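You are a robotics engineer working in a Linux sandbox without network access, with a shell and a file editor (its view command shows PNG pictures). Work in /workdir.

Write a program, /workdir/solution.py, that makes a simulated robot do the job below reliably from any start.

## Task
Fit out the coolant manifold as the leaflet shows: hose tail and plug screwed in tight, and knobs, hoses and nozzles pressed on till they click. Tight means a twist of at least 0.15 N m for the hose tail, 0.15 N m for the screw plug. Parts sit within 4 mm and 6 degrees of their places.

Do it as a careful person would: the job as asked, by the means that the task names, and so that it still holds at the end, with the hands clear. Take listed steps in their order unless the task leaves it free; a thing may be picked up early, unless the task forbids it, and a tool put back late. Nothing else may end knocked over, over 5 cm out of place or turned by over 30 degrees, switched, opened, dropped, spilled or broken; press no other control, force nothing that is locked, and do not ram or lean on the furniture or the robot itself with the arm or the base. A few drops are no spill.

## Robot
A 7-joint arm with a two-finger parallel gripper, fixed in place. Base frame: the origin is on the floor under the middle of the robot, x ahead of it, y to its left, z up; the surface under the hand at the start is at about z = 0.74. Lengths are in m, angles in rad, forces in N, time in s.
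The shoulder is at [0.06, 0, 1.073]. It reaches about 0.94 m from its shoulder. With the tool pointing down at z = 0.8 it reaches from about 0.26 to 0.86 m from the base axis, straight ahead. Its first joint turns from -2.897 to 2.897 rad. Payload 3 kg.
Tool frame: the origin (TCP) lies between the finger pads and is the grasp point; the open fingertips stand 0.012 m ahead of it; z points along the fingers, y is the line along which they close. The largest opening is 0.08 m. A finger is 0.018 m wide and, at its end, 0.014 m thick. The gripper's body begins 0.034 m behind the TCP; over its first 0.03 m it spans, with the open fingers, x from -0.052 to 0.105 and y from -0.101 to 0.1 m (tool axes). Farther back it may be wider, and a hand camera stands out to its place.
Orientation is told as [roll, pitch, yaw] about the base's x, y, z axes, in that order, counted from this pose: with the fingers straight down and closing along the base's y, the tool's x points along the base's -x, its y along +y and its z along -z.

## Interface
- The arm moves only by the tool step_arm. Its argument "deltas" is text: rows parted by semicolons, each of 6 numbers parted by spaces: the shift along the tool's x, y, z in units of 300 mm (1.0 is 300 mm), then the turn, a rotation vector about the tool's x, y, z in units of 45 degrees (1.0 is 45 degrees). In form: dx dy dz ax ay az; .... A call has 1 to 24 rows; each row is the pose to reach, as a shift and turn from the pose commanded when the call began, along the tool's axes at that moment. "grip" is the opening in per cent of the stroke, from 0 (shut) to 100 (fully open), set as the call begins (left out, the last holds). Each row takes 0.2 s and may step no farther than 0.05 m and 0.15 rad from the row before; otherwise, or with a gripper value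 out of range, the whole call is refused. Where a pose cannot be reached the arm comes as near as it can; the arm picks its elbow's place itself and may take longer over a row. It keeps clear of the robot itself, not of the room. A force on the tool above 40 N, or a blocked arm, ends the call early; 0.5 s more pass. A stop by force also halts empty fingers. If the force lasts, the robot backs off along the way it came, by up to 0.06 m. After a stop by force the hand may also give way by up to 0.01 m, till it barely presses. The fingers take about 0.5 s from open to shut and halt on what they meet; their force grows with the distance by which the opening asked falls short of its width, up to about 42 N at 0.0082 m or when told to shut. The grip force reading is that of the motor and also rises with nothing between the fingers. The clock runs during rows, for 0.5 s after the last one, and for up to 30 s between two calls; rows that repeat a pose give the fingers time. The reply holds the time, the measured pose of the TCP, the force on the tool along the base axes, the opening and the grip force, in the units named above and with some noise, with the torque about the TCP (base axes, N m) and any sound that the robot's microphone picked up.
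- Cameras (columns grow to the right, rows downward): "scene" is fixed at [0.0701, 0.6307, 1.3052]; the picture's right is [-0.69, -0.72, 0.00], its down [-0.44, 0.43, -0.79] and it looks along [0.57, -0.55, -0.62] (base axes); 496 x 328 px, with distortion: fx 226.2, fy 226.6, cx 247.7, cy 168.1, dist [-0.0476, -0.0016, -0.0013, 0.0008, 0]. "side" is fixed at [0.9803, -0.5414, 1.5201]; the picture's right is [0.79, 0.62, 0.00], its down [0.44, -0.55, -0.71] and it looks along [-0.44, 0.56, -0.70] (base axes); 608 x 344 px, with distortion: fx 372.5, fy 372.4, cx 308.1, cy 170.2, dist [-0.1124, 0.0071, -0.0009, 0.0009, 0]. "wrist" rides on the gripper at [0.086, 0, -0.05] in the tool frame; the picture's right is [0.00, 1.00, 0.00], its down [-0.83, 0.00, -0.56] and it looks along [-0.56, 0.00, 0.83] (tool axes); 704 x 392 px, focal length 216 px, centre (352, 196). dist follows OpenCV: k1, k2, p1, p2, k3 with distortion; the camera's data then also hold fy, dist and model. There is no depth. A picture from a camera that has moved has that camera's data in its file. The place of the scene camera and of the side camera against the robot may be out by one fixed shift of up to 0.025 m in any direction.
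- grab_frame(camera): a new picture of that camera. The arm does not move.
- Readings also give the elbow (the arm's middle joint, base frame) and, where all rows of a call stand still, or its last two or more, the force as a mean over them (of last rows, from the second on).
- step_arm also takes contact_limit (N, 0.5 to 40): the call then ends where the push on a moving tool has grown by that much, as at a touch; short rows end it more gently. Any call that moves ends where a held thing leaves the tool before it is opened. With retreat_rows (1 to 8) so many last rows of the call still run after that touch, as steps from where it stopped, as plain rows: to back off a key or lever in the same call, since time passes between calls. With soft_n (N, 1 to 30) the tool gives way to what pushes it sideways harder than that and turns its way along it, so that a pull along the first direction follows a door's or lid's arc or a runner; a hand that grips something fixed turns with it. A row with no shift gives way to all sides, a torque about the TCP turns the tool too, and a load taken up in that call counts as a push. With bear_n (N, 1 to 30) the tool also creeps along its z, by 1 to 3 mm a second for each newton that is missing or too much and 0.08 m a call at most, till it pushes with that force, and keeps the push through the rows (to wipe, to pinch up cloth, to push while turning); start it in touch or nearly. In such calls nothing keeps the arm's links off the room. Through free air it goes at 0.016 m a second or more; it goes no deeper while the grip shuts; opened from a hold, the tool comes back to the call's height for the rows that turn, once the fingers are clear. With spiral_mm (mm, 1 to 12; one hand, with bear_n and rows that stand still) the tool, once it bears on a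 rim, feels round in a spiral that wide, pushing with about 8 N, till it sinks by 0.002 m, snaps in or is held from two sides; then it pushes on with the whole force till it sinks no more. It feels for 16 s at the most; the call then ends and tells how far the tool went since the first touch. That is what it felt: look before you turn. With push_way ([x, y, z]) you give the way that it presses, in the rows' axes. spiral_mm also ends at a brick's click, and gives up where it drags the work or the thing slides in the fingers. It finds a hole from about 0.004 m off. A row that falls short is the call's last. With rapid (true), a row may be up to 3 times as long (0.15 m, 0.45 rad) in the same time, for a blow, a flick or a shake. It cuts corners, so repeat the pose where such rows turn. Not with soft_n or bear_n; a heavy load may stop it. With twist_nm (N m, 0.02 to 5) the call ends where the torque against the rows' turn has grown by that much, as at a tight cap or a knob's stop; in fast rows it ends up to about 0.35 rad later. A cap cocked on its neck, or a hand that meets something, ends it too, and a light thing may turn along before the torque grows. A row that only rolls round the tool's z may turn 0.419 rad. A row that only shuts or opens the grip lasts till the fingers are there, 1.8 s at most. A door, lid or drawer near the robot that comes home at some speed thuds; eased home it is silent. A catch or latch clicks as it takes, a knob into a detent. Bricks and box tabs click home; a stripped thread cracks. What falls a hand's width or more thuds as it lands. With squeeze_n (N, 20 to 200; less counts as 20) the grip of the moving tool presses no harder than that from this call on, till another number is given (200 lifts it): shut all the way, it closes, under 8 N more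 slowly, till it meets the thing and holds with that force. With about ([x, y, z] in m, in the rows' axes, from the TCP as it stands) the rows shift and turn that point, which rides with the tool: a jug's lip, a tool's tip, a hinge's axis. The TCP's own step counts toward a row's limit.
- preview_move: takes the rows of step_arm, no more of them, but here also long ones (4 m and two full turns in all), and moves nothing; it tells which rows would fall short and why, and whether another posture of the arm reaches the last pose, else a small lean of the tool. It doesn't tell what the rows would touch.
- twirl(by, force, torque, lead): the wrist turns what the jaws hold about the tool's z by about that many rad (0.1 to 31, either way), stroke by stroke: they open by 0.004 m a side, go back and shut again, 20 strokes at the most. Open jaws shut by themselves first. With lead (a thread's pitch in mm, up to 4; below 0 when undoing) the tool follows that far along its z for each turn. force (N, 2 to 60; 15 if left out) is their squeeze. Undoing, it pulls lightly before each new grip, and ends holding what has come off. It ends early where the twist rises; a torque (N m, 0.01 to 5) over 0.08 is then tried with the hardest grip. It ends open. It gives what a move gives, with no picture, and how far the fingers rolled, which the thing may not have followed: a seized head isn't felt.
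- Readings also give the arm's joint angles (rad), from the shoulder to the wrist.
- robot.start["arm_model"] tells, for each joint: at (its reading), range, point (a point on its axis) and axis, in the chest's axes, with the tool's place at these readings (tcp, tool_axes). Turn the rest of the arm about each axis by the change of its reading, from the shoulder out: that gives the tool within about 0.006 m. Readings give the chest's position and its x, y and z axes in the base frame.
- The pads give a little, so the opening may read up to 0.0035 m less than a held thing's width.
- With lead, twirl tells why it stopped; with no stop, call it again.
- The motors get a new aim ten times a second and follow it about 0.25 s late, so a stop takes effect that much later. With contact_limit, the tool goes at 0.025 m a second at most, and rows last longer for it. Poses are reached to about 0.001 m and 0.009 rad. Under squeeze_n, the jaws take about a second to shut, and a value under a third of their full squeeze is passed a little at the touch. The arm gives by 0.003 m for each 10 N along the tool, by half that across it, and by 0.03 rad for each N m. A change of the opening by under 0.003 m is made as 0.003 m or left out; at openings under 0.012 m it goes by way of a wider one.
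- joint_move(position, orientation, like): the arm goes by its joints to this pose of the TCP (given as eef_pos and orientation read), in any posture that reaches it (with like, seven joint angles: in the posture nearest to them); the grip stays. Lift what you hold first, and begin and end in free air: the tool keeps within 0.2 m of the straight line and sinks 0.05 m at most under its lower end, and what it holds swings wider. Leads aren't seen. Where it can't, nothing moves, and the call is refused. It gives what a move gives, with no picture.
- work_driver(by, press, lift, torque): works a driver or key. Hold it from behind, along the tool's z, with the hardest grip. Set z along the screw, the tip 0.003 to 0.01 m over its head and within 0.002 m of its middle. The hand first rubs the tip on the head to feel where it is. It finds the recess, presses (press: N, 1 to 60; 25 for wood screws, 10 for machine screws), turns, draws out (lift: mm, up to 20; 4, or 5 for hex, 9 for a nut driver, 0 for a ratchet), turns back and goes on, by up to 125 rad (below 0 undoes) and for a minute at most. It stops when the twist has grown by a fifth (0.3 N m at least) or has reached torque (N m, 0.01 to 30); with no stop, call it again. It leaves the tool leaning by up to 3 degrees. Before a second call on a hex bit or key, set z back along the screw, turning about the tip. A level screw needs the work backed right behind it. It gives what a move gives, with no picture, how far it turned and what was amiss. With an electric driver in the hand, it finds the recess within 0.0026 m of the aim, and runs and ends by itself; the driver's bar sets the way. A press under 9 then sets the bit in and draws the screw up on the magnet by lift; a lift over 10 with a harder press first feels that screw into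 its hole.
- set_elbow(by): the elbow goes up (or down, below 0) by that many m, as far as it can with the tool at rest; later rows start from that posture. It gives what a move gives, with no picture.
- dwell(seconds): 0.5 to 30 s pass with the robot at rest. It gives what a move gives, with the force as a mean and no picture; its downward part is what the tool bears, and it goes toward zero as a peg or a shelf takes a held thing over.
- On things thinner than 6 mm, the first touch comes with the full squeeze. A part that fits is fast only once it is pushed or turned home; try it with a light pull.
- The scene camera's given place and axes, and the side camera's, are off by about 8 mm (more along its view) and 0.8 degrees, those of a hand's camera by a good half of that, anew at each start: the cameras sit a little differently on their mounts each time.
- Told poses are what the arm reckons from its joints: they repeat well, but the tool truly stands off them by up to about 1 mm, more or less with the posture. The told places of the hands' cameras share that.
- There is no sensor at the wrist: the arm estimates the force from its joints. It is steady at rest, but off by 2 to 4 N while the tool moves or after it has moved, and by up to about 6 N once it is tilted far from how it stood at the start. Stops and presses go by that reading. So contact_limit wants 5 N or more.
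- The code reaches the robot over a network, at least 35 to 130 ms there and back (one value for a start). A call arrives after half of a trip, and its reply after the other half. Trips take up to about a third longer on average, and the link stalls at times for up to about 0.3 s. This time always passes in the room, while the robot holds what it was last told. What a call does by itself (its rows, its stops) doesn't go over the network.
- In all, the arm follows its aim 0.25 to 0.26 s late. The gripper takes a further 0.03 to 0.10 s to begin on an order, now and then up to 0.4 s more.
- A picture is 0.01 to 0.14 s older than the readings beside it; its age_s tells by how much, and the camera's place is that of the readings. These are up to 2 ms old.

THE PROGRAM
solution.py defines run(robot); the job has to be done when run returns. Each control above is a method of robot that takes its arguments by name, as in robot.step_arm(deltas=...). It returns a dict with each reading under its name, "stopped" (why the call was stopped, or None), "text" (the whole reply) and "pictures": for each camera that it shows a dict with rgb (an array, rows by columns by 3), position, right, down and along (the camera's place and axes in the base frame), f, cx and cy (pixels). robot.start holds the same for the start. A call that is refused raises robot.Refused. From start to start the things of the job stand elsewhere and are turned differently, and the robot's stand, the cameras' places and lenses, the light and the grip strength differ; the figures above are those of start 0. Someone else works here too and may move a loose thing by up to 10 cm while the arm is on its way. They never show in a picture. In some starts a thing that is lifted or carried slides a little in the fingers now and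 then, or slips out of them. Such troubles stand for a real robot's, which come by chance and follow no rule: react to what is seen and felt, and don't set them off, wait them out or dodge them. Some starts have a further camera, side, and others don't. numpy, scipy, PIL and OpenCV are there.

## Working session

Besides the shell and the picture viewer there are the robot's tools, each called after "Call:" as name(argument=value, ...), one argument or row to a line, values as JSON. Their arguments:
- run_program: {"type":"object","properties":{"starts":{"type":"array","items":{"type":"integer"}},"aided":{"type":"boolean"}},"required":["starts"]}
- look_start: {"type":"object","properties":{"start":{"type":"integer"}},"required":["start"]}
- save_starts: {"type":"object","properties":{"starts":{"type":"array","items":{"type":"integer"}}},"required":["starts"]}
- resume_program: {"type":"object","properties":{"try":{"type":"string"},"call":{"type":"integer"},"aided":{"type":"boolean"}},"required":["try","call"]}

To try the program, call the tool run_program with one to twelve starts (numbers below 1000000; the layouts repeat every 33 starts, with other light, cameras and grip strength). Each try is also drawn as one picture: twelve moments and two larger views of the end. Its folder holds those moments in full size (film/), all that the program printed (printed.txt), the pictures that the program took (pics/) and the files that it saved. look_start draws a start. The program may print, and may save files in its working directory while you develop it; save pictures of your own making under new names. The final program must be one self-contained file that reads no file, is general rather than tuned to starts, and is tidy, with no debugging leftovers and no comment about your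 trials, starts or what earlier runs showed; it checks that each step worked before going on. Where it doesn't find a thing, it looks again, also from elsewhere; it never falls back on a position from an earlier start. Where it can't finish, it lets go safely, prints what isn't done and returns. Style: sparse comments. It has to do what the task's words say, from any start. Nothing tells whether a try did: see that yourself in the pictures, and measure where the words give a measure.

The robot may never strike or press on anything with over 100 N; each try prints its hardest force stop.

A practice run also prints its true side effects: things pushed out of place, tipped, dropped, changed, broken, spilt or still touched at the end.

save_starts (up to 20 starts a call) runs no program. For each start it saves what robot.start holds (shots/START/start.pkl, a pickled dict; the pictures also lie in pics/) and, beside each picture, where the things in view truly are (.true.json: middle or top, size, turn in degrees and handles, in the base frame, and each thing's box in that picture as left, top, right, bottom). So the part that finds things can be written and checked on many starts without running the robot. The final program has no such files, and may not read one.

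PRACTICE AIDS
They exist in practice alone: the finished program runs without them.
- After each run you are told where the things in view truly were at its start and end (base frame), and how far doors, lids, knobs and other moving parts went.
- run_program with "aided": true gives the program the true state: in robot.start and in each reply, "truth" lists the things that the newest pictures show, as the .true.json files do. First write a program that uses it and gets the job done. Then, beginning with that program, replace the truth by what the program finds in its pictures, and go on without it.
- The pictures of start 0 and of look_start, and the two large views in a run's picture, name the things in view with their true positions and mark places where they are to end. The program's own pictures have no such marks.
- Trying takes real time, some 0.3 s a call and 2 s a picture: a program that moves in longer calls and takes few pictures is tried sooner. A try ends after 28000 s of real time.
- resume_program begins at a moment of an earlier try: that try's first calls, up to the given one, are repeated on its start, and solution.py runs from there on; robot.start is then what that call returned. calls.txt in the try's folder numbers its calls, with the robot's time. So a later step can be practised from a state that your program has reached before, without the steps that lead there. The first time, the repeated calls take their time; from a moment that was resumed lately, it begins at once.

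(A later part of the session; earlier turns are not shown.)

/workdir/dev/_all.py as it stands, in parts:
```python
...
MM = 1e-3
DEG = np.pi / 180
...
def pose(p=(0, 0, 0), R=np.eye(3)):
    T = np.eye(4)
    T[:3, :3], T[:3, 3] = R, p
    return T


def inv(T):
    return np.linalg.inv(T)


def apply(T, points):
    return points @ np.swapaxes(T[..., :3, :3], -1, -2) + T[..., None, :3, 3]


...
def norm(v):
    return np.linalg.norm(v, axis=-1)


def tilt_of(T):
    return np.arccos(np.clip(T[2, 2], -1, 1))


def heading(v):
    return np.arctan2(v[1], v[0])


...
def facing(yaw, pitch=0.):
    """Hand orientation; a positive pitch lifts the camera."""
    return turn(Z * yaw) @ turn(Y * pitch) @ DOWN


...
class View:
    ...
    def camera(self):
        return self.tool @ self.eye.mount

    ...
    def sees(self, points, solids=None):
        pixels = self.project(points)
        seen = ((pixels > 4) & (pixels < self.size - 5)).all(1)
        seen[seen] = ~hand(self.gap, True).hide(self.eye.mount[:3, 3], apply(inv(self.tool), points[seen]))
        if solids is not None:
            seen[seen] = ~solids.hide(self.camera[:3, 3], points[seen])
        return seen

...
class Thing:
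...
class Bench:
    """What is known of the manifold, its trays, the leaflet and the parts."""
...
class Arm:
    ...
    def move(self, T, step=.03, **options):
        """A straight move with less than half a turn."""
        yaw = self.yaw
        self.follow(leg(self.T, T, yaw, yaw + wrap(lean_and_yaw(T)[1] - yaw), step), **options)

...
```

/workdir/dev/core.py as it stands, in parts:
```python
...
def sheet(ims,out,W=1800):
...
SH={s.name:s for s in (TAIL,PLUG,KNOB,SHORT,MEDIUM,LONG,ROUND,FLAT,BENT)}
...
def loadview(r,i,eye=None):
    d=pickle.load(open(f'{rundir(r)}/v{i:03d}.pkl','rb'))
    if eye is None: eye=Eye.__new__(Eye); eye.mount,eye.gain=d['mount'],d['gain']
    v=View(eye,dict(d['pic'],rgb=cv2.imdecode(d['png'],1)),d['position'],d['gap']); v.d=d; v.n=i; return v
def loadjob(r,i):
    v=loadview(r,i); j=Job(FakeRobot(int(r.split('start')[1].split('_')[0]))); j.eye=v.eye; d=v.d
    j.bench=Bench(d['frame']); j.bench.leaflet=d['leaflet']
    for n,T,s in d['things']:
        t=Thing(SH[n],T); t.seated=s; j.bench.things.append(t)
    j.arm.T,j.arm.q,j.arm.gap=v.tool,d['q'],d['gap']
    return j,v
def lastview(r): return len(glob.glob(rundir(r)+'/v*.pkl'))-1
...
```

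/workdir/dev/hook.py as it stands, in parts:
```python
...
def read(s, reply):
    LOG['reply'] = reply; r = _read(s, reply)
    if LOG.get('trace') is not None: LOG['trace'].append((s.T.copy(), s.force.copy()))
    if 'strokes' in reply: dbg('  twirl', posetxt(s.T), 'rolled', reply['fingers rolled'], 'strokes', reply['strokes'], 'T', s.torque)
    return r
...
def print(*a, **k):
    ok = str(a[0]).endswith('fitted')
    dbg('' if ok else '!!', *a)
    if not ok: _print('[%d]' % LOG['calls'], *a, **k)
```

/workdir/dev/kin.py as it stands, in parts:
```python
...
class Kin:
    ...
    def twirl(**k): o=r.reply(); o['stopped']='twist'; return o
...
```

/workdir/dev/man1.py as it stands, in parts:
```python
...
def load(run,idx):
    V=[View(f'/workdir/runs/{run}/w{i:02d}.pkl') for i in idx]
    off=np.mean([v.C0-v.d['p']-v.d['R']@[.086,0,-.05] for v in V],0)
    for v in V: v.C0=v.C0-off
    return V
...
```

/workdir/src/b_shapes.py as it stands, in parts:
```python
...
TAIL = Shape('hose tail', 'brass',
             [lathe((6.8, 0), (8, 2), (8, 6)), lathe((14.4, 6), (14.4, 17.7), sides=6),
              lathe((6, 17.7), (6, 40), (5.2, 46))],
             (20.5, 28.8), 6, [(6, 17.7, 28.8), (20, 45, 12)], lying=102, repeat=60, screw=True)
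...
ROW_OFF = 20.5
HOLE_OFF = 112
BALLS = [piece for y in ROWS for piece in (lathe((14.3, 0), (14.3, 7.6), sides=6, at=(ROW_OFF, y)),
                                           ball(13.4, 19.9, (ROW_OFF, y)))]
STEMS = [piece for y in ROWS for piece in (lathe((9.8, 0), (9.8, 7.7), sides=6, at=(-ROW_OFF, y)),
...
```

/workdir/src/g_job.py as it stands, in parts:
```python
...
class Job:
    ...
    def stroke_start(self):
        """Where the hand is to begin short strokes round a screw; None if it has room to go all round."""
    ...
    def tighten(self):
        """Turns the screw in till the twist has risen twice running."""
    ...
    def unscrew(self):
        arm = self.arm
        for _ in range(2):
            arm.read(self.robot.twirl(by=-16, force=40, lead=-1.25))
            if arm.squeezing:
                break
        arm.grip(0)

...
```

```bash
cd /workdir; sed -n 330,600p src/g_job.py; cat src/z_run.py; cat dev/hook.py dev/x_full.py dev/build.py
```

```text
                for yaw, goal, merit in zip(yaws, goals, merits):
                    if (obstacles.room(goal[None], arm.gap + .009)[0, 1] > .02 and reachable(arm, goal)
                            and obstacles.clearance(shifted(goal, .03 * Z)[None], arm.gap) > .02):
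                        options.append((merit, spot, yaw))
            yield from (option[1:] for option in sorted(options, key=lambda option: -option[0])[:8])

    def put_down(self):
        """Sets the held thing on the table, as near to upright as the grip allows."""
        arm, thing = self.arm, self.thing
        for spot, yaw in self.places():
            if self.go(shifted(self.over_table(spot, yaw), .025 * Z)):
                break
        else:
            raise Trouble('there is no free place on the table')
        self.look_in_hand()
        goal = self.over_table(spot, yaw)
        spare = apply(goal, hand(arm.gap + .009).corners.reshape(-1, 3))[:, 2].min() - self.bench.table
        arm.move(shifted(goal, .02 * Z))
        zero = self.feel_down(shifted(goal, .007 * Z), np.zeros(3), 4.5, 2.5 * MM)
        self.ease(self.feel_down(shifted(goal, -min(spare, .006) * Z), np.zeros(3), 4.5, zero=zero))
        self.let_go()
        thing.T = self.bench.laid(thing.shape, toppled(thing.shape, thing.T[:3, :3]), thing.middle)

    # ---- fitting

    def bring_over(self, seat):
        """Holds the thing just over its seat; gives the hand's pose with the thing home."""
        arm, shape, grip = self.arm, self.thing.shape, self.grip
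        self.travel(shifted(seat @ inv(grip.held), Z * (shape.entry + .02)))
        self.look_in_hand()
        goal, foot = seat @ inv(grip.held), grip.held[:3, 3]
        room = self.bench.obstacles(self.thing).room(np.array([goal, shifted(goal, Z * shape.entry)]), arm.gap + .008)
        askew = norm(turn_of(grip.planned[:3, :3].T @ grip.held[:3, :3]))
        fussy = shape.screw and len(self.thing.failed) < 4
        if (askew > (4 if fussy else 20) * DEG or (fussy and norm(foot[:2]) > .0025) or arm.posture(goal) is None
                or not -.0075 < arm.gap - grip.width < .004 or (room < NEEDED_ROOM - 1.5 * MM).any()):
            raise Trouble(f'the {shape.name} has slid in the fingers')
        arm.move(shifted(goal, Z * (shape.entry + .012)), step=.01)
        arm.settle(shifted(goal, Z * (shape.entry + .012)), foot)
        arm.move(shifted(goal, Z * (shape.entry + .002)), step=.005)
        return goal

    def feel_round(self, zero):
        self.ease(zero)
        self.arm.nudge(bear_n=9, spiral_mm=4, push_way=list(-Z @ self.arm.T[:3, :3]))

    def stroke_start(self):
        """Where the hand is to begin short strokes round a screw; None if it has room to go all round."""
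        arm = self.arm
        poses = pose(arm.T[:3, 3]) @ SPINS @ pose(R=facing(0))
        room = self.bench.obstacles(self.thing).room(poses, arm.gap + .008)[:, 2]
        if room.min() > 2 * MM:
            return None
        room[[arm.posture(T) is None for T in poses]] = -1
        room = np.min([np.roll(room, k) for k in range(5)], 0)
        near = np.abs(wrap(np.arange(len(poses)) * 15 * DEG - arm.yaw)) < 90 * DEG
        return poses[np.argmax(room + near)]

    def tighten(self):
        """Turns the screw in till the twist has risen twice running."""
        arm, start = self.arm, self.stroke_start()
        rolled, stops = 0, 0
        while rolled < 55 and stops < 2:
            if start is not None:
                arm.move(pose(arm.T[:3, 3], start[:3, :3]))
            by = 1 if stops or start is not None else 10
            arm.read(self.robot.twirl(by=by, force=20, torque=.3 if rolled < 40 and not stops else .22, lead=1.25))
            stops = stops + 1 if 'twist' in str(arm.stopped) else 0
            rolled += by
        return stops == 2

    def unscrew(self):
        arm = self.arm
        for _ in range(2):
            arm.read(self.robot.twirl(by=-16, force=40, lead=-1.25))
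            if arm.squeezing:
                break
        arm.grip(0)

    def screw_in(self, seat):
        arm = self.arm
        goal = self.bring_over(seat)
        self.feel_round(self.feel_down(goal, self.grip.held[:3, 3], 3.5, .8 * MM))
        self.check_grip()
        self.thing.T = arm.T @ self.grip.held
        self.grip = None
        tight = self.tighten()
        self.rise_from(self.thing)
        return tight

    def resists_pull(self, zero):
        arm = self.arm
        for _ in range(5):
            arm.nudge(.8 * MM * Z)
            if arm.force[2] - zero[2] < -4.5:
                return True
        return False

    def press_home(self, goal):
        """Pushes the held part down till it clicks; gives whether it is fast."""
        arm, foot, clicks = self.arm, self.grip.held[:3, 3], self.arm.clicks
        zero = self.feel_down(goal, foot, 9)
        if arm.clicks == clicks and apply(arm.T, foot)[0, 2] - apply(goal, foot)[0, 2] > self.thing.shape.entry - 3 * MM:
            self.feel_round(zero)
        if arm.clicks == clicks:
            self.feel_down(shifted(goal, -2 * MM * Z), foot, 35, zero=zero)
        if arm.clicks == clicks and not arm.stopped and arm.force[2] - zero[2] > 30:
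            arm.nudge(-7 * MM * Z)
        self.ease(zero)
        fast = arm.clicks > clicks or self.resists_pull(zero)
        if fast:
            self.ease(zero)
            self.let_go()
        return fast

    def press_on(self, seat):
        for _ in range(2):
            if self.press_home(self.bring_over(seat)):
                return True
            self.lift()
        raise Trouble(f'the {self.thing.shape.name} does not click')

    def sits_at(self, thing, seat):
        shape = thing.shape
        thing.T = seat @ pose(R=turn(Z * heading((inv(seat) @ thing.T)[:3, 0]) * (not shape.keyed)))
        views = self.inspect(thing)
        if shape is TAIL:
            thing.T = max(thing.T @ SPINS[:4], key=lambda T: sum(view.cover(shape, T) for view in views))
        thing.T, counts = self.bench.refine(shape, thing.T, views, (8, 6, 4, 3, 2, 2), level=False)
        off = inv(seat) @ thing.T
        return (share(counts) > .4 and norm(apply(off, shape.middle) - shape.middle)[0] < .004 and off[2, 3] < .0025
                and tilt_of(off) < 6 * DEG and (not shape.keyed or abs(heading(off[:3, 0])) < 6 * DEG))

    def seat_of(self, step):
        seat = self.bench.frame @ pose(np.multiply(step.foot, MM))
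        if step.under:
            hose = next(thing for thing in self.bench.things if thing.shape is step.under)
            seat[:3, 3] = apply(hose.T, (step.under.height - step.under.entry) * Z)[0]
        return seat

    def is_at(self, thing, step):
        off = inv(self.seat_of(step)) @ thing.T
        return norm(off[:2, 3]) < .005 and abs(off[2, 3]) < thing.shape.entry + .003 and tilt_of(off) < 15 * DEG

    def choose(self):
        """The step of the present picture, and the part, that are easiest to do next."""
        options = [(step, thing) for step in self.todo if step.picture == self.todo[0].picture
                   for thing in self.bench.things if thing.shape is step.shape and not thing.seated]
        if not options:
            self.stale = True
            raise Trouble(f'the {self.todo[0].shape.name} was not found')
        merits = []
        for step, thing in options:
            if self.is_at(thing, step):
                return step, thing
        for step, thing in options:
            grip = fitting_grip(self.arm, self.bench.obstacles(thing), thing, self.seat_of(step))
            merits.append(min(grip.merit if grip else 0, 22) - 5 * thing.tries)
            if merits[-1] == 22:
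                break
        return options[int(np.argmax(merits))]

    def make_room(self, thing, seat):
        """Moves the loose part that keeps the hand from a thing."""
        bench = self.bench
        near = [other for other in bench.things
                if other is not thing and not other.seated and norm((other.middle - thing.middle)[:2]) < .13]
        for other in sorted(near, key=lambda other: norm(other.middle - thing.middle)):
            if next_grip(self.arm, bench.obstacles(thing, other), thing, seat):
                views = self.locate(other)
                grip = handling_grip(self.arm, bench.obstacles(other), other, square_grips)
                if grip:
                    self.take(other, grip, views)
                    self.lift()
                    return self.put_down()
        raise Trouble(f'the {thing.shape.name} cannot be gripped where it is')

    def attempt(self):
        """One handling of a part: it is fitted, or brought to where it can be taken better."""
        step, thing = self.choose()
        shape, seat = step.shape, self.seat_of(step)
        thing.tries += 1
        views = self.locate(thing)
        grip = next_grip(self.arm, self.bench.obstacles(thing), thing, seat)
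        if grip is None:
            return self.make_room(thing, seat)
        in_place = self.is_at(thing, step)
        try:
            self.take(thing, grip, views)
            if in_place and shape.screw:
                self.unscrew()
            fast = in_place and not shape.screw and self.press_home(shifted(self.arm.T, Z * (seat[2, 3] - thing.T[2, 3])))
            if not fast:
                self.lift()
                if grip.seat is None:
                    return self.put_down()
                fast = self.screw_in(grip.seat) if shape.screw else self.press_on(grip.seat)
        except Trouble:
            thing.failed += [grip.T[:3, :3], self.arm.T[:3, :3]]
            raise
        if not (self.sits_at(thing, seat) and fast):
            raise Trouble(f'the {shape.name} is not home')
        thing.seated = True
        self.todo.remove(step)
        print(f'{shape.name} fitted')

    def review(self):
        """Looks the finished manifold over; a part that is gone is to be fitted again."""
        bench = self.bench
        views = self.views_from(self.viewpoints(bench.at(0, 0, .08), .2, 3))
        for step in STEPS:
            for thing in [thing for thing in bench.things if thing.shape is step.shape and self.is_at(thing, step)]:
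                verdicts = [bench.shows_gone(thing, view) for view in views]
                if verdicts.count(True) > max(verdicts.count(False), 1):
                    thing.seated, self.stale = False, True
                    self.todo.append(step)

    def recover(self):
        """Gets the hand empty and clear after trouble."""
        arm = self.arm
        self.stale |= bool(arm.stopped)
        arm.move(shifted(arm.T, Z * np.clip(self.bench.table + .3 - arm.T[2, 3], 0, .035)), step=.01)
        if self.holding():
            self.look_in_hand()
            self.put_down()
        elif self.grip:
            self.grip, self.stale = None, True
            self.bench.things.remove(self.thing)

    def work(self):
        self.set_up()
        trouble, idle = False, 0
        while self.todo and idle < 16:
            left = len(self.todo)
            try:
                if trouble:
                    self.recover()
                    trouble = False
                if self.stale:
                    self.survey()
                    self.stale = False
                self.attempt()
                if not self.todo:
                    self.review()
            except (Trouble, self.robot.Refused) as error:
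                print(error)
                trouble = True
            idle = 0 if len(self.todo) < left else idle + 1

    def withdraw(self):
        """Sets down whatever is still held and takes the hand away from the work."""
        if self.grip:
            self.recover()
        if self.bench:
            self.travel(pose(self.bench.at(-.18, 0, .3), facing(heading(self.bench.frame[:3, 0]))))


def run(robot):
    job = Job(robot)
    for phase in (job.work, job.withdraw):
        try:
            phase()
        except Exception as error:
            print(f'Stopped: {error}')
    missing = [step.shape.name for step in job.todo]
    print('Not fitted: ' + ', '.join(missing) if missing else 'The manifold is fitted out.')


# ================= DEV HOOK =================
import pickle, time, json, traceback
np.set_printoptions(suppress=True, precision=4, linewidth=200)
LOG = dict(n=0, calls=0, truth={}, t0=time.time())
def dbg(*a): _print('[%d]' % LOG['calls'], *a, file=LOGF, flush=True)
LOGF = open('log.txt', 'w')
def quiet(): pass
class Spy:
    def __init__(s, robot): s._r = robot; s.start = robot.start; s.Refused = robot.Refused
    def __getattr__(s, name):
        f = getattr(s._r, name)
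        def g(**kw):
            o = f(**kw); LOG['calls'] += 1
            if name == 'grab_frame': LOG['last'] = o
            if o.get('heard') or o.get('stopped'): dbg('   ~', name, 't', o.get('time_s'), o.get('heard'), str(o.get('stopped'))[:150])
            return o
        return g
_look = Job.look
def look(self):
    v = _look(self); o = LOG['last']; p = dict(o['pictures']['wrist']); p.pop('rgb')
    st = dict(pic=p, position=self.arm.T[:3, 3].copy(), gap=self.arm.gap, truth=o.get('truth'), call=LOG['calls'], mount=self.eye.mount, gain=self.eye.gain,
              png=cv2.imencode('.png', o['pictures']['wrist']['rgb'])[1], q=self.arm.q)
    if self.bench: st.update(frame=self.bench.frame, leaflet=self.bench.leaflet, things=[(t.shape.name, t.T, t.seated) for t in self.bench.things])
    if self.grip: st.update(held=self.grip.held, name=self.thing.shape.name)
    pickle.dump(st, open('v%03d.pkl' % LOG['n'], 'wb')); v.n = LOG['n']; LOG['n'] += 1; v.truth = o.get('truth')
    if o.get('truth'):
        names = {t['name'] for t in o['truth']}
        for n in names: LOG['truth'][n] = [t for t in o['truth'] if t['name'] == n] + ([t for t in LOG['truth'].get(n, [])][:3] if n == 'tap knob' else [])
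    return v
Job.look = look
TN = {'knob': 'tap knob', 'plug': 'screw plug'}
def versus(shape, T):
    c = apply(T, shape.middle)[0]; L = LOG['truth'].get(TN.get(shape.name, shape.name))
    s = '%s at %s tilt %.1f head %.0f' % (shape.name, c.round(4), tilt_of(T) / DEG, heading(T[:3, 2] if .3 < tilt_of(T) < 2.8 else T[:3, 0]) / DEG)
    if L:
        t = min(L, key=lambda t: norm(c - t['centre']) + .002 * L.index(t)); s += ' | err %s tilt %s yaw %s' % (((c - t['centre']) / MM).round(1), t['tilt'], t['yaw'])
    return s
def wrap_method(cls, name, after=None, before=None):
    f = getattr(cls, name)
    def g(self, *a, **k):
        t = time.process_time()
        if before: before(self, *a, **k)
        r = f(self, *a, **k)
        if after: after(self, r, time.process_time() - t, *a, **k)
        return r
    setattr(cls, name, g)
def eyetxt(e): d = inv(CAMERA) @ e.mount; return 'eye %s %s' % ((d[:3, 3] / MM).round(1), (turn_of(d[:3, :3]) / DEG).round(2))
wrap_method(Job, 'calibrate', lambda s, r, t, *a: dbg('calib %.2f' % r, s.bench.frame[:3, 3], round(heading(s.bench.frame[:3, 0]) / DEG, 2), eyetxt(s.eye), 'cpu %.1f' % t))
def lf(s): L = inv(s.bench.frame) @ s.bench.leaflet; return '%s %.1f' % (L[:2, 3], heading(L[:3, 0]) / DEG)
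wrap_method(Job, 'place_leaflet', lambda s, r, t, *a: dbg('leaflet', lf(s)))
wrap_method(Bench, 'find', lambda s, r, t, shapes, views: dbg('found %d of %d' % (len(r), len(shapes)), 'cpu %.1f' % t, 'views', [getattr(v, 'n', -1) for v in views][-1], 'missing', [x.name for x in shapes if x not in [q.shape for q in r]]))
def setup_done(s, r, t):
    for th in s.bench.things: dbg('  ', versus(th.shape, th.T))
    pickle.dump(dict(mount=s.eye.mount, gain=s.eye.gain, frame=s.bench.frame, leaflet=s.bench.leaflet, things=[(t.shape.name, t.T, t.seated) for t in s.bench.things], model=s.robot.start['arm_model'], calls=LOG['calls'], q=s.arm.q), open('setup.pkl', 'wb'))
    dbg('setup cpu %.0f real %.0f' % (t, time.time() - LOG['t0']))
wrap_method(Job, 'set_up', setup_done)
def posetxt(T): l, y = lean_and_yaw(T); return '%s yaw %.0f pitch %.0f roll %.0f' % (T[:3, 3], y / DEG, np.arcsin(T[2, 0]) / DEG, np.arcsin(T[2, 1]) / DEG)
def heldtxt(h): return 'foot %s axis %s' % ((h[:3, 3] / MM).round(1), (np.arcsin(h[:2, 2]) / DEG).round(1))
wrap_method(Job, 'locate', lambda s, r, t, th: dbg('locate', versus(th.shape, th.T), 'v', [v.n for v in r]))
wrap_method(Job, 'take', before=lambda s, th, g, v: dbg('pick', posetxt(g.T), 'w %.1f open %.1f' % (g.width / MM, g.opening / MM), heldtxt(g.held), 'merit %.0f' % g.merit, 'rough' * g.rough))
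_ag = agreement
def agreement(*a, **k):
    r = _ag(*a, **k); LOG['ag'] = r; return r
def ih(s, r, t):
    T = s.arm.T @ s.grip.held; dbg('  inhand v%d' % (LOG['n'] - 1), LOG['ag'][0], heldtxt(s.grip.held), 'gap %.1f' % (s.arm.gap / MM), versus(s.thing.shape, T).split('|')[-1])
wrap_method(Job, 'look_in_hand', ih)
wrap_method(Job, 'put_down', lambda s, r, t: dbg('  released', versus(s.thing.shape, s.thing.T), 'cpu %.0f' % t), before=lambda s: dbg('put_down pitch %.1f' % (s.resting_pitch() / DEG)))
wrap_method(Job, 'sits_at', lambda s, r, t, th, seat: dbg('sits', r, '%.2f' % share(LOG['ag']), 'off', ((inv(seat) @ th.T)[:3, 3] / MM).round(1), versus(th.shape, th.T)))
wrap_method(Job, 'feel_round', lambda s, r, t, z: dbg('  spiral', s.arm.T[:3, 3], LOG['reply'].get('the tool went since the first touch')))
_read = Arm.read
def read(s, reply):
    LOG['reply'] = reply; r = _read(s, reply)
    if LOG.get('trace') is not None: LOG['trace'].append((s.T.copy(), s.force.copy()))
    if 'strokes' in reply: dbg('  twirl', posetxt(s.T), 'rolled', reply['fingers rolled'], 'strokes', reply['strokes'], 'T', s.torque)
    return r
Arm.read = read
def fd0(s, *a, **k): LOG['trace'] = []
def fd1(s, zero0, t, goal, point, limit, *a, **k):
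    tr, LOG['trace'] = LOG['trace'], None
    rows = ['%.1f,%.1f,%.1f:%.0f,%.0f,%.0f' % (*((apply(T, point) - apply(goal, point))[0] / MM), *(F - zero0)) for T, F in tr]
    dbg('  feel %g n=%d' % (limit, len(tr)), ' '.join(rows[-LOG.get('show', 3):]))
wrap_method(Job, 'feel_down', fd1, fd0)
wrap_method(Job, 'resists_pull', lambda s, r, t, z: dbg('  pull', r))
wrap_method(Job, 'review', lambda s, r, t: dbg('review', [x.shape.name for x in s.todo]))
wrap_method(Job, 'recover', before=lambda s: dbg('RECOVER', posetxt(s.arm.T), 'gap %.1f' % (s.arm.gap / MM), 'stale', s.stale))
_print = print
def print(*a, **k):
    ok = str(a[0]).endswith('fitted')
    dbg('' if ok else '!!', *a)
    if not ok: _print('[%d]' % LOG['calls'], *a, **k)
def run(robot):
    LOG['show'] = 3
    job = Job(Spy(robot))
    for phase in (job.work, job.withdraw):
        try: phase()
        except Exception: traceback.print_exc(file=__import__('sys').stdout)
    quiet()
    print('real %.0f s, %d calls, %d views, left %d' % (time.time() - LOG['t0'], LOG['calls'], LOG['n'], len(job.todo)))
import glob,sys
s=''.join(open(f).read() for f in sorted(glob.glob('/workdir/src/[a-y]_*.py')))
for f in sys.argv[1:]: s+=open('/workdir/dev/'+f).read()
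open('/workdir/solution.py','w').write(s); compile(s,'solution.py','exec'); print(len(s.splitlines()),'lines')
```

```bash
cd /workdir; for r in 012_start1 014_start0 014_start5 015_start13 015_start15 015_start4; do echo == $r; grep -E "twirl \[|!!|~ twirl" runs/$r/log.txt | cut -c1-150; done; cat runs/015_start9/calls.txt | sed -n 213,222p | cut -c1-250; ls runs/015_start9 | grep -v '^v[0-9]'
```

```text
== 012_start1
== 014_start0
[160]   twirl [0.6585 0.1126 0.7891] yaw 56 pitch -1 roll 0 rolled 10.001 strokes 5 T [ 0.04 -0.1   0.02]
[161]   twirl [0.6583 0.1123 0.7869] yaw 23 pitch -0 roll 1 rolled 10.001 strokes 5 T [ 0.05 -0.08  0.14]
[162]    ~ twirl t 418.6 None the twist at the wrist rose to the torque asked for
[162]   twirl [0.6581 0.1128 0.7867] yaw -65 pitch 1 roll 0 rolled 4.904 strokes 4 T [-0.04 -0.24  0.07]
[163]    ~ twirl t 430.6 None the twist at the wrist rose to the torque asked for
[163]   twirl [0.6583 0.1125 0.7869] yaw -64 pitch 1 roll 0 rolled 0.017 strokes 2 T [ 0.11 -0.25  0.12]
[206]   twirl [ 0.6587 -0.1114  0.7893] yaw -138 pitch 0 roll -0 rolled 10.001 strokes 4 T [ 0.09 -0.17  0.03]
[207]   twirl [ 0.6585 -0.1117  0.7863] yaw 8 pitch 0 roll 1 rolled 10.001 strokes 5 T [ 0.07 -0.09  0.07]
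[208]    ~ twirl t 610.3 None the twist at the wrist rose to the torque asked for
[208]   twirl [ 0.6585 -0.1118  0.7857] yaw -80 pitch 1 roll 0 rolled 5.096 strokes 4 T [ 0.14 -0.2   0.09]
[209]    ~ twirl t 622.3 None the twist at the wrist rose to the torque asked for
[209]   twirl [ 0.6586 -0.1122  0.7857] yaw -81 pitch 1 roll 0 rolled 0.017 strokes 2 T [ 0.05 -0.15  0.03]
[332] !! something has been moved
[754] !! real 1157 s, 754 calls, 122 views, left 0
== 014_start5
[158]   twirl [0.658  0.1121 0.791 ] yaw 56 pitch -0 roll -0 rolled 10.001 strokes 5 T [-0.21 -0.09 -0.07]
[159]   twirl [0.6583 0.1122 0.7889] yaw 23 pitch -1 roll -0 rolled 10.001 strokes 5 T [-0.08 -0.09 -0.13]
[160]    ~ twirl t 409.8 None the twist at the wrist rose to the torque asked for
[160]   twirl [0.6579 0.1118 0.7877] yaw -67 pitch -0 roll 1 rolled 4.922 strokes 4 T [-0.17 -0.1  -0.04]
[161]    ~ twirl t 421.8 None the twist at the wrist rose to the torque asked for
[161]   twirl [0.6582 0.1115 0.788 ] yaw -67 pitch -0 roll 0 rolled 0.017 strokes 2 T [-0.13  0.03 -0.04]
[316]   twirl [ 0.6581 -0.1118  0.791 ] yaw -138 pitch 0 roll -0 rolled 10.001 strokes 4 T [-0.16  0.07 -0.02]
[317]   twirl [ 0.6575 -0.1118  0.7893] yaw 8 pitch 0 roll -1 rolled 10.001 strokes 5 T [-0.34  0.15 -0.32]
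[318]   twirl [ 0.6577 -0.1118  0.7893] yaw -25 pitch -0 roll -1 rolled 10.001 strokes 5 T [-0.09 -0.06 -0.03]
[319]    ~ twirl t 848.0 None the twist at the wrist rose to the torque asked for
[319]   twirl [ 0.6572 -0.1122  0.7892] yaw 30 pitch 1 roll 0 rolled 3.054 strokes 5 T [-0.15 -0.02 -0.21]
[320]    ~ twirl t 860.2 None the twist at the wrist rose to the torque asked for
[320]   twirl [ 0.6574 -0.1121  0.7892] yaw 25 pitch 1 roll 0 rolled 0.035 strokes 2 T [-0.22  0.07 -0.12]
[828] !! real 1278 s, 828 calls, 125 views, left 0
== 015_start13
[162]   twirl [0.4569 0.5438 0.7881] yaw 102 pitch -2 roll 2 rolled 10.001 strokes 5 T [ 0.   -0.29 -0.03]
[163]   twirl [0.4569 0.544  0.7865] yaw 68 pitch -0 roll 3 rolled 10.001 strokes 5 T [-0.03 -0.08 -0.1 ]
[164]    ~ twirl t 423.7 None the twist at the wrist rose to the torque asked for
[164]   twirl [0.457  0.5442 0.7857] yaw 13 pitch 3 roll 2 rolled 4.73 strokes 4 T [ 0.06 -0.26 -0.13]
[165]    ~ twirl t 435.7 None the twist at the wrist rose to the torque asked for
[165]   twirl [0.457  0.5442 0.7858] yaw 13 pitch 3 roll 2 rolled 0.0 strokes 2 T [ 0.11 -0.05 -0.16]
[175] !! something has been moved
[237]   twirl [0.6153 0.3861 0.7882] yaw 85 pitch 1 roll 1 rolled 10.001 strokes 5 T [-0.21 -0.03 -0.09]
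[238]   twirl [0.6148 0.3858 0.7866] yaw 51 pitch 1 roll 1 rolled 10.001 strokes 5 T [-0.01 -0.14 -0.24]
[239]    ~ twirl t 706.1 None the twist at the wrist rose to the torque asked for
[239]   twirl [0.6155 0.3862 0.7856] yaw 50 pitch 1 roll 1 rolled 6.283 strokes 5 T [-0.17 -0.05 -0.08]
[240]    ~ twirl t 719.0 None the twist at the wrist rose to the torque asked for
[240]   twirl [0.6157 0.3862 0.7856] yaw 37 pitch 1 roll 1 rolled 0.017 strokes 2 T [-0.13 -0.21 -0.22]
[761] !! real 1188 s, 761 calls, 121 views, left 0
== 015_start15
[163]   twirl [0.458  0.5445 0.7883] yaw 101 pitch 1 roll 1 rolled 10.001 strokes 5 T [-0.23 -0.13  0.04]
[164]   twirl [0.458  0.5443 0.7866] yaw 68 pitch 2 roll 1 rolled 10.001 strokes 5 T [ 0.09 -0.17 -0.06]
[165]    ~ twirl t 415.7 None the twist at the wrist rose to the torque asked for
[165]   twirl [0.4582 0.5444 0.7857] yaw -16 pitch 1 roll -2 rolled 4.904 strokes 4 T [-0.01  0.12  0.02]
[166]    ~ twirl t 427.3 None the twist at the wrist rose to the torque asked for
[166]   twirl [0.4585 0.5443 0.7856] yaw -15 pitch 1 roll -1 rolled 0.0 strokes 2 T [-0.03 -0.11  0.01]
[209]   twirl [0.6163 0.3852 0.7897] yaw 86 pitch 1 roll 1 rolled 10.001 strokes 5 T [ 0.05 -0.08 -0.07]
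[210]   twirl [0.6166 0.3859 0.7877] yaw 53 pitch 1 roll 0 rolled 10.001 strokes 5 T [0.   0.19 0.03]
[211]    ~ twirl t 613.7 None the twist at the wrist rose to the torque asked for
[211]   twirl [0.6159 0.3857 0.787 ] yaw -28 pitch 0 roll -1 rolled 4.939 strokes 4 T [-0.08 -0.1  -0.01]
[212]    ~ twirl t 625.0 None the twist at the wrist rose to the torque asked for
[212]   twirl [0.6155 0.386  0.7868] yaw -29 pitch 0 roll -1 rolled 0.017 strokes 2 T [-0.21  0.07 -0.12]
[728] !! real 1063 s, 728 calls, 110 views, left 0
== 015_start4
[117]   twirl [0.4564 0.6149 0.7886] yaw 102 pitch 1 roll 1 rolled 10.001 strokes 5 T [ 0.15 -0.01  0.01]
[118]   twirl [0.4568 0.6156 0.7864] yaw 68 pitch 1 roll 0 rolled 10.001 strokes 5 T [ 0.19 -0.18  0.03]
[119]    ~ twirl t 332.0 None the twist at the wrist rose to the torque asked for
[119]   twirl [0.4567 0.6151 0.7853] yaw 102 pitch 1 roll 1 rolled 5.288 strokes 5 T [ 0.19 -0.14  0.11]
[120]    ~ twirl t 343.7 None the twist at the wrist rose to the torque asked for
[120]   twirl [0.4566 0.6153 0.7854] yaw 102 pitch 1 roll 1 rolled 0.017 strokes 2 T [ 0.22 -0.23  0.02]
[169]   twirl [0.6153 0.4573 0.7885] yaw 86 pitch 0 roll -1 rolled 10.001 strokes 5 T [ 0.04 -0.29  0.03]
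[170]   twirl [0.6151 0.4571 0.7859] yaw 52 pitch -0 roll -1 rolled 10.001 strokes 5 T [ 0.21 -0.25 -0.03]
[171]    ~ twirl t 536.0 None the twist at the wrist rose to the torque asked for
[171]   twirl [0.6153 0.4569 0.7851] yaw -20 pitch -1 roll -1 rolled 4.765 strokes 4 T [ 0.11 -0.2   0.03]
[172]    ~ twirl t 547.5 None the twist at the wrist rose to the torque asked for
[172]   twirl [0.6157 0.4567 0.785 ] yaw -21 pitch -1 roll -0 rolled 0.035 strokes 2 T [ 0.11 -0.33  0.18]
[699] !! real 1074 s, 699 calls, 105 views, left 0
213 553.0 s twirl
214 593.4 s twirl
215 632.0 s twirl
216 648.4 s twirl
217 695.6 s twirl
218 711.2 s twirl
219 727.2 s twirl
220 787.6 s twirl
221 789.6 s step_arm
222 791.4 s step_arm
calls.txt
film
film.png
log.txt
pics
printed.txt
setup.pkl
solution.pygrep: runs/012_start1/log.txt: No such file or directory
```

```bash
cd /workdir; nproc; free -g | head -2; ls shots | tr '\n' ' '; ls shots/14 shots/14/pics runs/008_start14 | head -60; cat dev/kin.py; cat dev/core.py
```

```text
2
               total        used        free      shared  buff/cache   available
Mem:               3           0           3           0           0           3
0 1 10 11 12 13 14 15 16 17 18 19 2 3 4 5 6 7 8 9 runs/008_start14:
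calls.txt
film
film.png
pics
printed.txt
setup.pkl
solution.py
v000.pkl
v001.pkl
v002.pkl
v003.pkl
v004.pkl
v005.pkl
v006.pkl
v007.pkl
v008.pkl
v009.pkl
v010.pkl
v011.pkl
v012.pkl
v013.pkl
v014.pkl
v015.pkl
v016.pkl
v017.pkl
v018.pkl
v019.pkl

shots/14:
pics
start.pkl

shots/14/pics:
000_scene.json
000_scene.png
000_scene.true.json
000_side.json
000_side.png
000_side.true.json
000_wrist.json
000_wrist.png
000_wrist.true.json
"""Kinematic stand-in: planning and routing only."""
import sys; sys.path.insert(0,'/workdir/dev')
from core import *
LF=pickle.load(open('/workdir/dev/leaflets.pkl','rb'))
class Kin:
    class Refused(Exception): pass
    def __init__(s,n):
        s.start=FakeRobot(n).start; s.arm=Arm(s); s.q=s.arm.q.copy(); s.T=s.arm.T.copy(); s.gap=.08; s.calls=0; s.short=0; s.watch=None
    def reply(s):
        s.calls+=1
        R,p=np.eye(3),np.zeros(3)
        for i in range(3):
            K=s.arm.spins[i]; a=(s.q-s.arm.at)[i]; piv=R@s.arm.pivots[i]+p; R=R@(np.eye(3)+np.sin(a)*K+(1-np.cos(a))*K@K); p=piv-R@s.arm.pivots[i]
        return {'eef_pos':s.T[:3,3],'orientation':Rotation.from_matrix(s.T[:3,:3]@DOWN).as_euler('xyz'),'joint angles':s.q,'ft_force':[0,0,0],'ft_torque':[0,0,0],'finger_gap':s.gap,'stopped':None,'grip_force':0,'elbow':R@s.arm.pivots[3]+p}
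    def step_arm(s,deltas,grip=None,**k):
        rows=np.array([[float(x) for x in r.split()] for r in deltas.split(';')]); T0=s.T.copy(); assert len(rows)<=24
        if grip is not None: s.gap=max(grip*.0008,s.block() if grip==0 else 0)
        for r in rows:
            T=T0@pose(r[:3]*.3,turn(r[3:]*np.pi/4))
            assert norm(T[:3,3]-s.T[:3,3])<.05 and norm(turn_of(T[:3,:3]@s.T[:3,:3].T))<.15
            q=s.arm.solve(T,s.q,.0,0)
            if q is None: s.short+=1; break
            s.q,s.T=q,T
            if s.watch: s.watch(T,s.gap)
        return s.reply()
    def set_elbow(s,by):
        for _ in range(20):
            _,J=s.arm.forward(s.q); n=np.linalg.svd(J)[2][-1]; n=n*np.sign(n[2])
            q=s.arm.solve(s.T,s.q-n*np.clip(s.q[2],-.1,.1),0,0)
            if q is not None: s.q=q
        return s.reply()
def make(s,rng,edit=None):
    r=Kin(s); j=Job(r); b=j.bench=truth_bench(s,rng); b.leaflet=b.frame@LF[s]; h=heading(b.frame[:3,0]); log=j.log=[]
    def pt(T): l,y=lean_and_yaw(T); return '%.0f/%.0f'%(wrap(y-h)/DEG,np.arcsin(T[2,0])/DEG)
    j.set_up=lambda:None; j.look=lambda:None; j.confirm=lambda v:None; j.look_in_hand=lambda:None
    j.locate=lambda th:j.inspect(th)
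    b.refine=lambda sh,T,v,*a,**k:(T,np.array([[100,100]]))
    r.block=lambda:j.cur.width-.001
    _pick=j.take
    def pick(th,g,v): j.cur=g; log.append('%s%.0f[%.0f w%.0f %s%s]'%(th.shape.name[:2] if th.shape is not TAIL else 'T',tilt_of(th.T)/DEG,g.merit,g.width/MM,pt(g.T),'R'*g.rough)); _pick(th,g,v)
    j.take=pick
    def feel(goal,point,limit,*a,**k):
        if j.placing:
            T=j.arm.T; goal=shifted(T,-Z*(apply(T@j.grip.held,j.thing.shape.hull)[:,2].min()-b.table))
        j.arm.move(goal); j.arm.clicks+=1; return np.zeros(3)
    j.feel_down=feel; j.feel_round=lambda *a:None; j.placing=False
    _pd=j.put_down
    def pd(*a):
        j.placing=True; th=j.thing
        try: _pd(*a)
        finally: j.placing=False
        t=tilt_of(th.T); rest=min((0,th.shape.lying,np.pi),key=lambda x:abs(x-t)); m=th.middle
        ax=np.cross(Z,th.T[:3,2]); ax/=norm(ax)+1e-12; R=turn(ax*(rest-t))@th.T[:3,:3]; f=m-R@th.shape.middle; f[2]=b.table-(th.shape.hull@R[2]).min(); th.T=pose(f,R)
    j.put_down=pd
    def twirl(**k): o=r.reply(); o['stopped']='twist'; return o
    r.twirl=twirl
    def sits(th,seat): th.T=seat.copy(); j.inspect(th); return True
    j.sits_at=sits
    j.survey=lambda:None; j.review=lambda:None
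    return j,r
import os
def drop(j,rng,name):
    b=j.bench; th=[t for t in b.things if t.shape.name.startswith(name)][0]; sh=th.shape; ob=b.obstacles(th)
    for _ in range(999):
        R=turn(Z*rng.uniform(0,6.3))@turn(Y*sh.lying)@turn(Z*(rng.choice([0,np.pi])+np.pi/2*(sh is BENT) if sh.keyed else 0))
        if sh is FLAT: R=turn(Z*rng.uniform(0,6.3))@turn(Y*101*DEG)
        T=b.laid(sh,R,b.at(rng.uniform(-.15,.12),rng.uniform(-.3,.3)))
        P=apply(T,sh.skin)
        if ob.height_over(P+.004*Z).min()>.003 and ob.tree.query(P)[0].min()>.003 and T[2,3]<b.table+.03: break
    th.T=T; j.log.append('T@%s'%(apply(inv(b.frame),th.middle)[0,:2]/MM).round())
    for st in list(j.todo):
        if st.shape is sh: break
        t=[t for t in b.things if t.shape is st.shape and not t.seated and t is not th][0]; t.T=j.seat_of(st); t.seated=True; j.todo.remove(st)
    j.todo=j.todo[:1]
    if sh is KNOB: b.things=[t for t in b.things if t.shape is not KNOB or t is th]
if __name__=='__main__':
    import io,contextlib
    for s in map(int,sys.argv[2:]):
        rng=np.random.default_rng(int(sys.argv[1])+s); j,r=make(s,rng); t=time.time(); os.environ.get('DROP') and drop(j,rng,os.environ['DROP']); o=io.StringIO()
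        with contextlib.redirect_stdout(o):
            try: j.work()
            except Exception as e: import traceback; traceback.print_exc(file=o)
        bad=[l for l in o.getvalue().splitlines() if not l.endswith('fitted')]
        print(s,'left',len(j.todo),'calls',r.calls,'short',r.short,'%.0fs'%(time.time()-t),' '.join(x for x in j.log if x[0] in 'Tp' or os.environ.get('DROP') or 'R' in x),sorted(set(bad)),flush=True)
import glob, pickle, json, sys, time
_ns={}
exec(compile(''.join(open(f).read() for f in sorted(glob.glob('/workdir/src/[a-y]_*.py'))),'/workdir/dev/_all.py','exec'),globals())
open('/workdir/dev/_all.py','w').write(''.join(open(f).read() for f in sorted(glob.glob('/workdir/src/[a-y]_*.py'))))
np.set_printoptions(suppress=True,precision=4,linewidth=200)
def true_frame(s):
    T={}
    for f in glob.glob(f'/workdir/shots/{s}/pics/*.true.json'):
        for t in json.load(open(f))['things']: T[t['name']]=t
    f=T['flat nozzle']; R=turn(Z*np.radians(f['yaw']+90)); c=np.array(f['centre'])+R@[.0265,-.3,0]; c[2]=.772
    return pose(c,R)
def sheet(ims,out,W=1800):
    rows=[];cur=[];w=0
    for im in ims:
        if w+im.shape[1]>W and cur: rows.append(cur);cur=[];w=0
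        cur.append(im); w+=im.shape[1]+4
    rows.append(cur); W=max(sum(i.shape[1]+4 for i in r) for r in rows)
    M=np.zeros((sum(max(i.shape[0] for i in r)+4 for r in rows),W,3),np.uint8); y=0
    for r in rows:
        x=0
        for i in r: M[y:y+i.shape[0],x:x+i.shape[1]]=i; x+=i.shape[1]+4
        y+=max(i.shape[0] for i in r)+4
    cv2.imwrite(out,M)
def draw(v,groups,T,sc=3,pad=14,solids=None,gamma=.75,label=''):
    P,g,off,clear=v.measure(groups,T,2,solids)
    if len(P)==0: return np.zeros((10,10,3),np.uint8)
    pts=v.project(P); lo=np.maximum(pts.min(0).astype(int)-pad,0); hi=pts.max(0).astype(int)+pad
    im=(255*np.clip(v.image/255,0,1)**gamma)[lo[1]:hi[1],lo[0]:hi[0],::-1].astype(np.uint8)
    im=cv2.resize(im,None,fx=sc,fy=sc,interpolation=cv2.INTER_CUBIC)
    for p,o,c in zip(pts,off,clear):
        q=((p-lo+.5)*sc-.5).round().astype(int)
        im[max(q[1]-1,0):q[1]+1,max(q[0]-1,0):q[0]+1]=(0,255,0) if c and abs(o)<1.1 else (255,0,255)
    im=im[::-1,::-1].copy(); cv2.putText(im,label,(2,12),0,.4,(0,255,255)); return im
SH={s.name:s for s in (TAIL,PLUG,KNOB,SHORT,MEDIUM,LONG,ROUND,FLAT,BENT)}
class FakeRobot:
    def __init__(s,n): s.start=pickle.load(open(f'/workdir/shots/{n%33 if n%33<20 else 0}/start.pkl','rb'))
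def rundir(r): return r if r.startswith('/') else f'/workdir/runs/{r}'
def loadview(r,i,eye=None):
    d=pickle.load(open(f'{rundir(r)}/v{i:03d}.pkl','rb'))
    if eye is None: eye=Eye.__new__(Eye); eye.mount,eye.gain=d['mount'],d['gain']
    v=View(eye,dict(d['pic'],rgb=cv2.imdecode(d['png'],1)),d['position'],d['gap']); v.d=d; v.n=i; return v
def loadjob(r,i):
    v=loadview(r,i); j=Job(FakeRobot(int(r.split('start')[1].split('_')[0]))); j.eye=v.eye; d=v.d
    j.bench=Bench(d['frame']); j.bench.leaflet=d['leaflet']
    for n,T,s in d['things']:
        t=Thing(SH[n],T); t.seated=s; j.bench.things.append(t)
    j.arm.T,j.arm.q,j.arm.gap=v.tool,d['q'],d['gap']
    return j,v
def lastview(r): return len(glob.glob(rundir(r)+'/v*.pkl'))-1
def truth_of(s):
    out={}
    for f in glob.glob(f'/workdir/shots/{s}/pics/*.true.json'):
        for t in json.load(open(f))['things']: out[(t['name'],tuple(np.round(t['centre'],2)))]=t
    return list(out.values())
def truth_bench(s,rng):
    b=Bench(true_frame(s)); L=truth_of(s); F=b.frame; TN={'tap knob':'knob','screw plug':'plug'}
    lf=[t for t in L if t['name']=='leaflet']
    if lf:
        t=lf[0]; R=turn(Z*np.radians(t['yaw']+90)); c=np.array(t['centre'])+R@[-.05,0,0]; c[2]=.74; b.leaflet=pose(c,R)
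    for t in L:
        sh=SH.get(TN.get(t['name'],t['name']))
        if not sh: continue
        c=np.array(t['centre']); R=F[:3,:3]
        if t['tilt']>170: R=turn(X*np.pi)
        elif t['tilt']>30: R=turn(Z*rng.uniform(0,6.3))@turn(Y*sh.lying)@turn(Z*30*DEG)
        b.things.append(Thing(sh,pose(c-R@sh.middle,R)))
    return b
```

```bash
cd /workdir; python3 - <<'E'
import re
p='src/g_job.py'; s=open(p).read()
old=s[s.index("    def tighten(self):"):s.index("    def unscrew(self):")]
new='''    def tighten(self, level):
        """Turns the screw in till the twist rises twice running, or rises and the fingers then slide round."""
        arm, start = self.arm, self.stroke_start()
        rolled, stops = 0, []
        while rolled < 50 and stops[-2:] != [True, True]:
            by = 1 if start is not None or stops[-1:] == [True] else 10
            R = facing(arm.yaw) if start is None else start[:3, :3]
            if stops:
                arm.move(pose(np.r_[self.thing.T[:2, 3], level + by * THREAD * MM / (2 * np.pi)], R))
            elif start is not None:
                arm.move(pose(arm.T[:3, 3], R))
            arm.read(self.robot.twirl(by=by, force=20 if self.thing.shape is TAIL else 35,
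                                      torque=.22 if any(stops) or rolled > 30 else .3, lead=THREAD))
            stops.append('twist' in str(arm.stopped))
            rolled += by
        return any(stops)

'''
s=s.replace(old,new).replace("tight = self.tighten()","tight = self.tighten(goal[2, 3])").replace("lead=-1.25","lead=-THREAD")
open(p,'w').write(s)
p='src/b_shapes.py'; s=open(p).read()
s=s.replace("HOLE_OFF = 112\n","HOLE_OFF = 112\nTHREAD = 1.25\n")
open(p,'w').write(s)
E
python3 dev/build.py hook.py x_full.py
python3 - <<'E'
import sys; sys.path.insert(0,'/workdir/dev')
from core import *
r='008_start14'; ims=[]
for i in range(lastview(r)+1):
    v=loadview(r,i)
    if 'frame' not in v.d: continue
    F=v.d['frame']; c=apply(F,np.array([.1195,-.306,-.02])); 
    if v.sees(c)[0]:
        d=norm(c-v.camera[:3,3])[0]; ims.append((d,i,v))
ims.sort(key=lambda x:x[0]); print([(round(d,2),i) for d,i,v in ims])
sheet([np.clip(v.image,0,255).astype(np.uint8)[::-1,::-1,::-1] for d,i,v in ims[:2]],'/workdir/pics/l14.png')
E
```

```text
1736 lines
[(np.float64(0.32), 10), (np.float64(0.32), 9), (np.float64(0.36), 15), (np.float64(0.41), 18), (np.float64(0.43), 7), (np.float64(0.45), 12), (np.float64(0.45), 1), (np.float64(0.46), 2), (np.float64(0.53), 8), (np.float64(0.55), 3), (np.float64(0.6), 0), (np.float64(0.76), 4)]
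```

View /workdir/pics/l14.png

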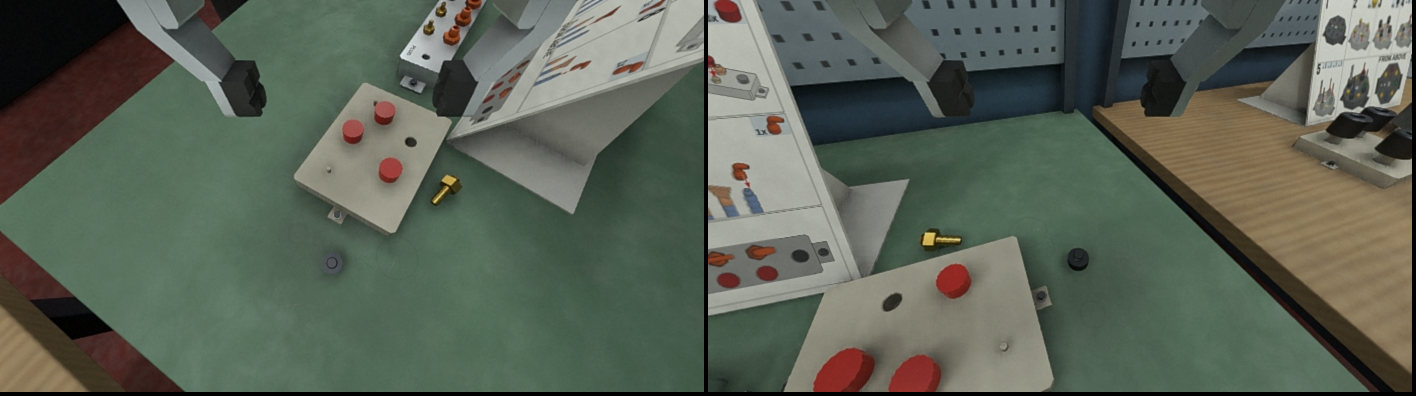

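```bash
cd /workdir; cat dev/brute.py; cat > dev/l14.py <<'E'
import sys; sys.path.insert(0,'/workdir/dev')
from core import *
j,v=loadjob('008_start14',19)
d=pickle.load(open('/workdir/runs/008_start14/setup.pkl','rb'))
b=j.bench=Bench(d['frame']); b.leaflet=d['leaflet']
for n,T,s in d['things']: b.things.append(Thing(SH[n],T))
F=b.frame; arm=j.arm
print('frame',F[:3,3],heading(F[:3,0])/DEG,'leaflet',(inv(F)@b.leaflet)[:3,3],heading((inv(F)@b.leaflet)[:3,0])/DEG)
for t in b.things: print(t.shape.name,(apply(inv(F),t.middle)[0]/MM).round(),t.middle,round(tilt_of(t.T)/DEG))
print(arm.pivots,arm.low,arm.high)
E
python3 dev/l14.py
```

```text
import sys; sys.path.insert(0,'/workdir/dev')
from core import *
LF=pickle.load(open('/workdir/dev/leaflets.pkl','rb'))
s=14; arm=Arm(FakeRobot(s))
j,v=loadjob('008_start14',lastview('008_start14')); b=j.bench
b.leaflet=b.frame@LF[s]; h=heading(b.frame[:3,0])
th=[t for t in b.things if t.shape is TAIL][0]
print([(t.shape.name,(apply(inv(b.frame),t.middle)[0,:2]/MM).round()) for t in b.things if t.shape in (KNOB,PLUG)])
b.things=[t for t in b.things if t.shape is not KNOB]
ob=b.obstacles(without=th)
margin=float(sys.argv[1])
def posture(T):
    azimuth = heading(T[:3, 3] - arm.pivots[0])
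    roll = wrap(lean_and_yaw(T)[1] - azimuth - np.pi / 4) + np.pi / 4
    return arm.solve(T, np.array([azimuth, .9, 0, 1, 0, 1, -roll]), margin, 0)
c=th.middle.copy(); c[2]=b.table
for yaw in list(range(150,215,4)):
    out=[]
    for pitch in range(18,42,2):
        for roll in (-8,-4,0,4,8):
            R=facing(h+yaw*DEG,pitch*DEG)@turn(X*roll*DEG)
            for y in (-12,0):
              for z in (16,19,22):
                T=pose(c+Z*z*MM+R[:,1]*y*MM*np.sign(R[:,1]@b.frame[:3,1]),R)
                r=ob.room(T[None],.056+2*abs(y)*MM)[0]
                if r[0]>.0005 and r[1]>.001 and r[2]>-.002:
                    q=posture(T)
                    if q is not None: out.append((-round(r[2]/MM,1),z,y,pitch,roll,round(q[2],1),round(q[3],2),round(q[6],2)))
    if out: print(' yaw',yaw,len(out),[tuple(map(float,o)) for o in sorted(out)[:1]+sorted(o for o in out if o[1]==16)[:1]+sorted(o for o in out if o[2]==0 and o[4]==0)[:1]])
frame [0.571  0.4296 0.7719] 44.90346751818511 leaflet [ 0.12   -0.0156 -0.032 ] -6.222222222222234
long hose [ 47. 300.  68.] [0.3929 0.675  0.8401] 0
medium hose [ 47. 365.  48.] [0.347  0.7212 0.8202] 0
flat nozzle [-28. 300.  18.] [0.3395 0.6219 0.7898] 0
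short hose [ 47. 234.  29.] [0.439  0.6289 0.8004] 0
round nozzle [-28. 234.  15.] [0.3858 0.5759 0.7864] 0
bent nozzle [-28. 358.  14.] [0.2984 0.6631 0.7863] 0
knob [  -5. -250.    2.] [0.7439 0.2489 0.7736] 0
knob [  44. -328.    1.] [0.8334 0.2285 0.7725] 0
knob [ -28. -301.    1.] [0.7633 0.1964 0.7734] 0
plug [  37. -462.  -23.] [0.9234 0.1286 0.7493] 180
hose tail [ 120. -306.  -23.] [0.8718 0.2977 0.749 ] 104
[[ 0.0598 -0.      1.073 ]
 [ 0.0598 -0.      1.073 ]
 [-0.0531 -0.0677  1.3603]
 [ 0.011  -0.0288  1.3946]
 [ 0.338   0.1689  1.304 ]
 [ 0.338   0.1689  1.304 ]
 [ 0.4133  0.2144  1.1969]] [-2.8623 -1.7279 -2.8623  0.52   -2.8623 -0.576  -3.6477] [2.8623 1.7279 2.8623 3.0369 2.8623 3.1241 2.0769]
```

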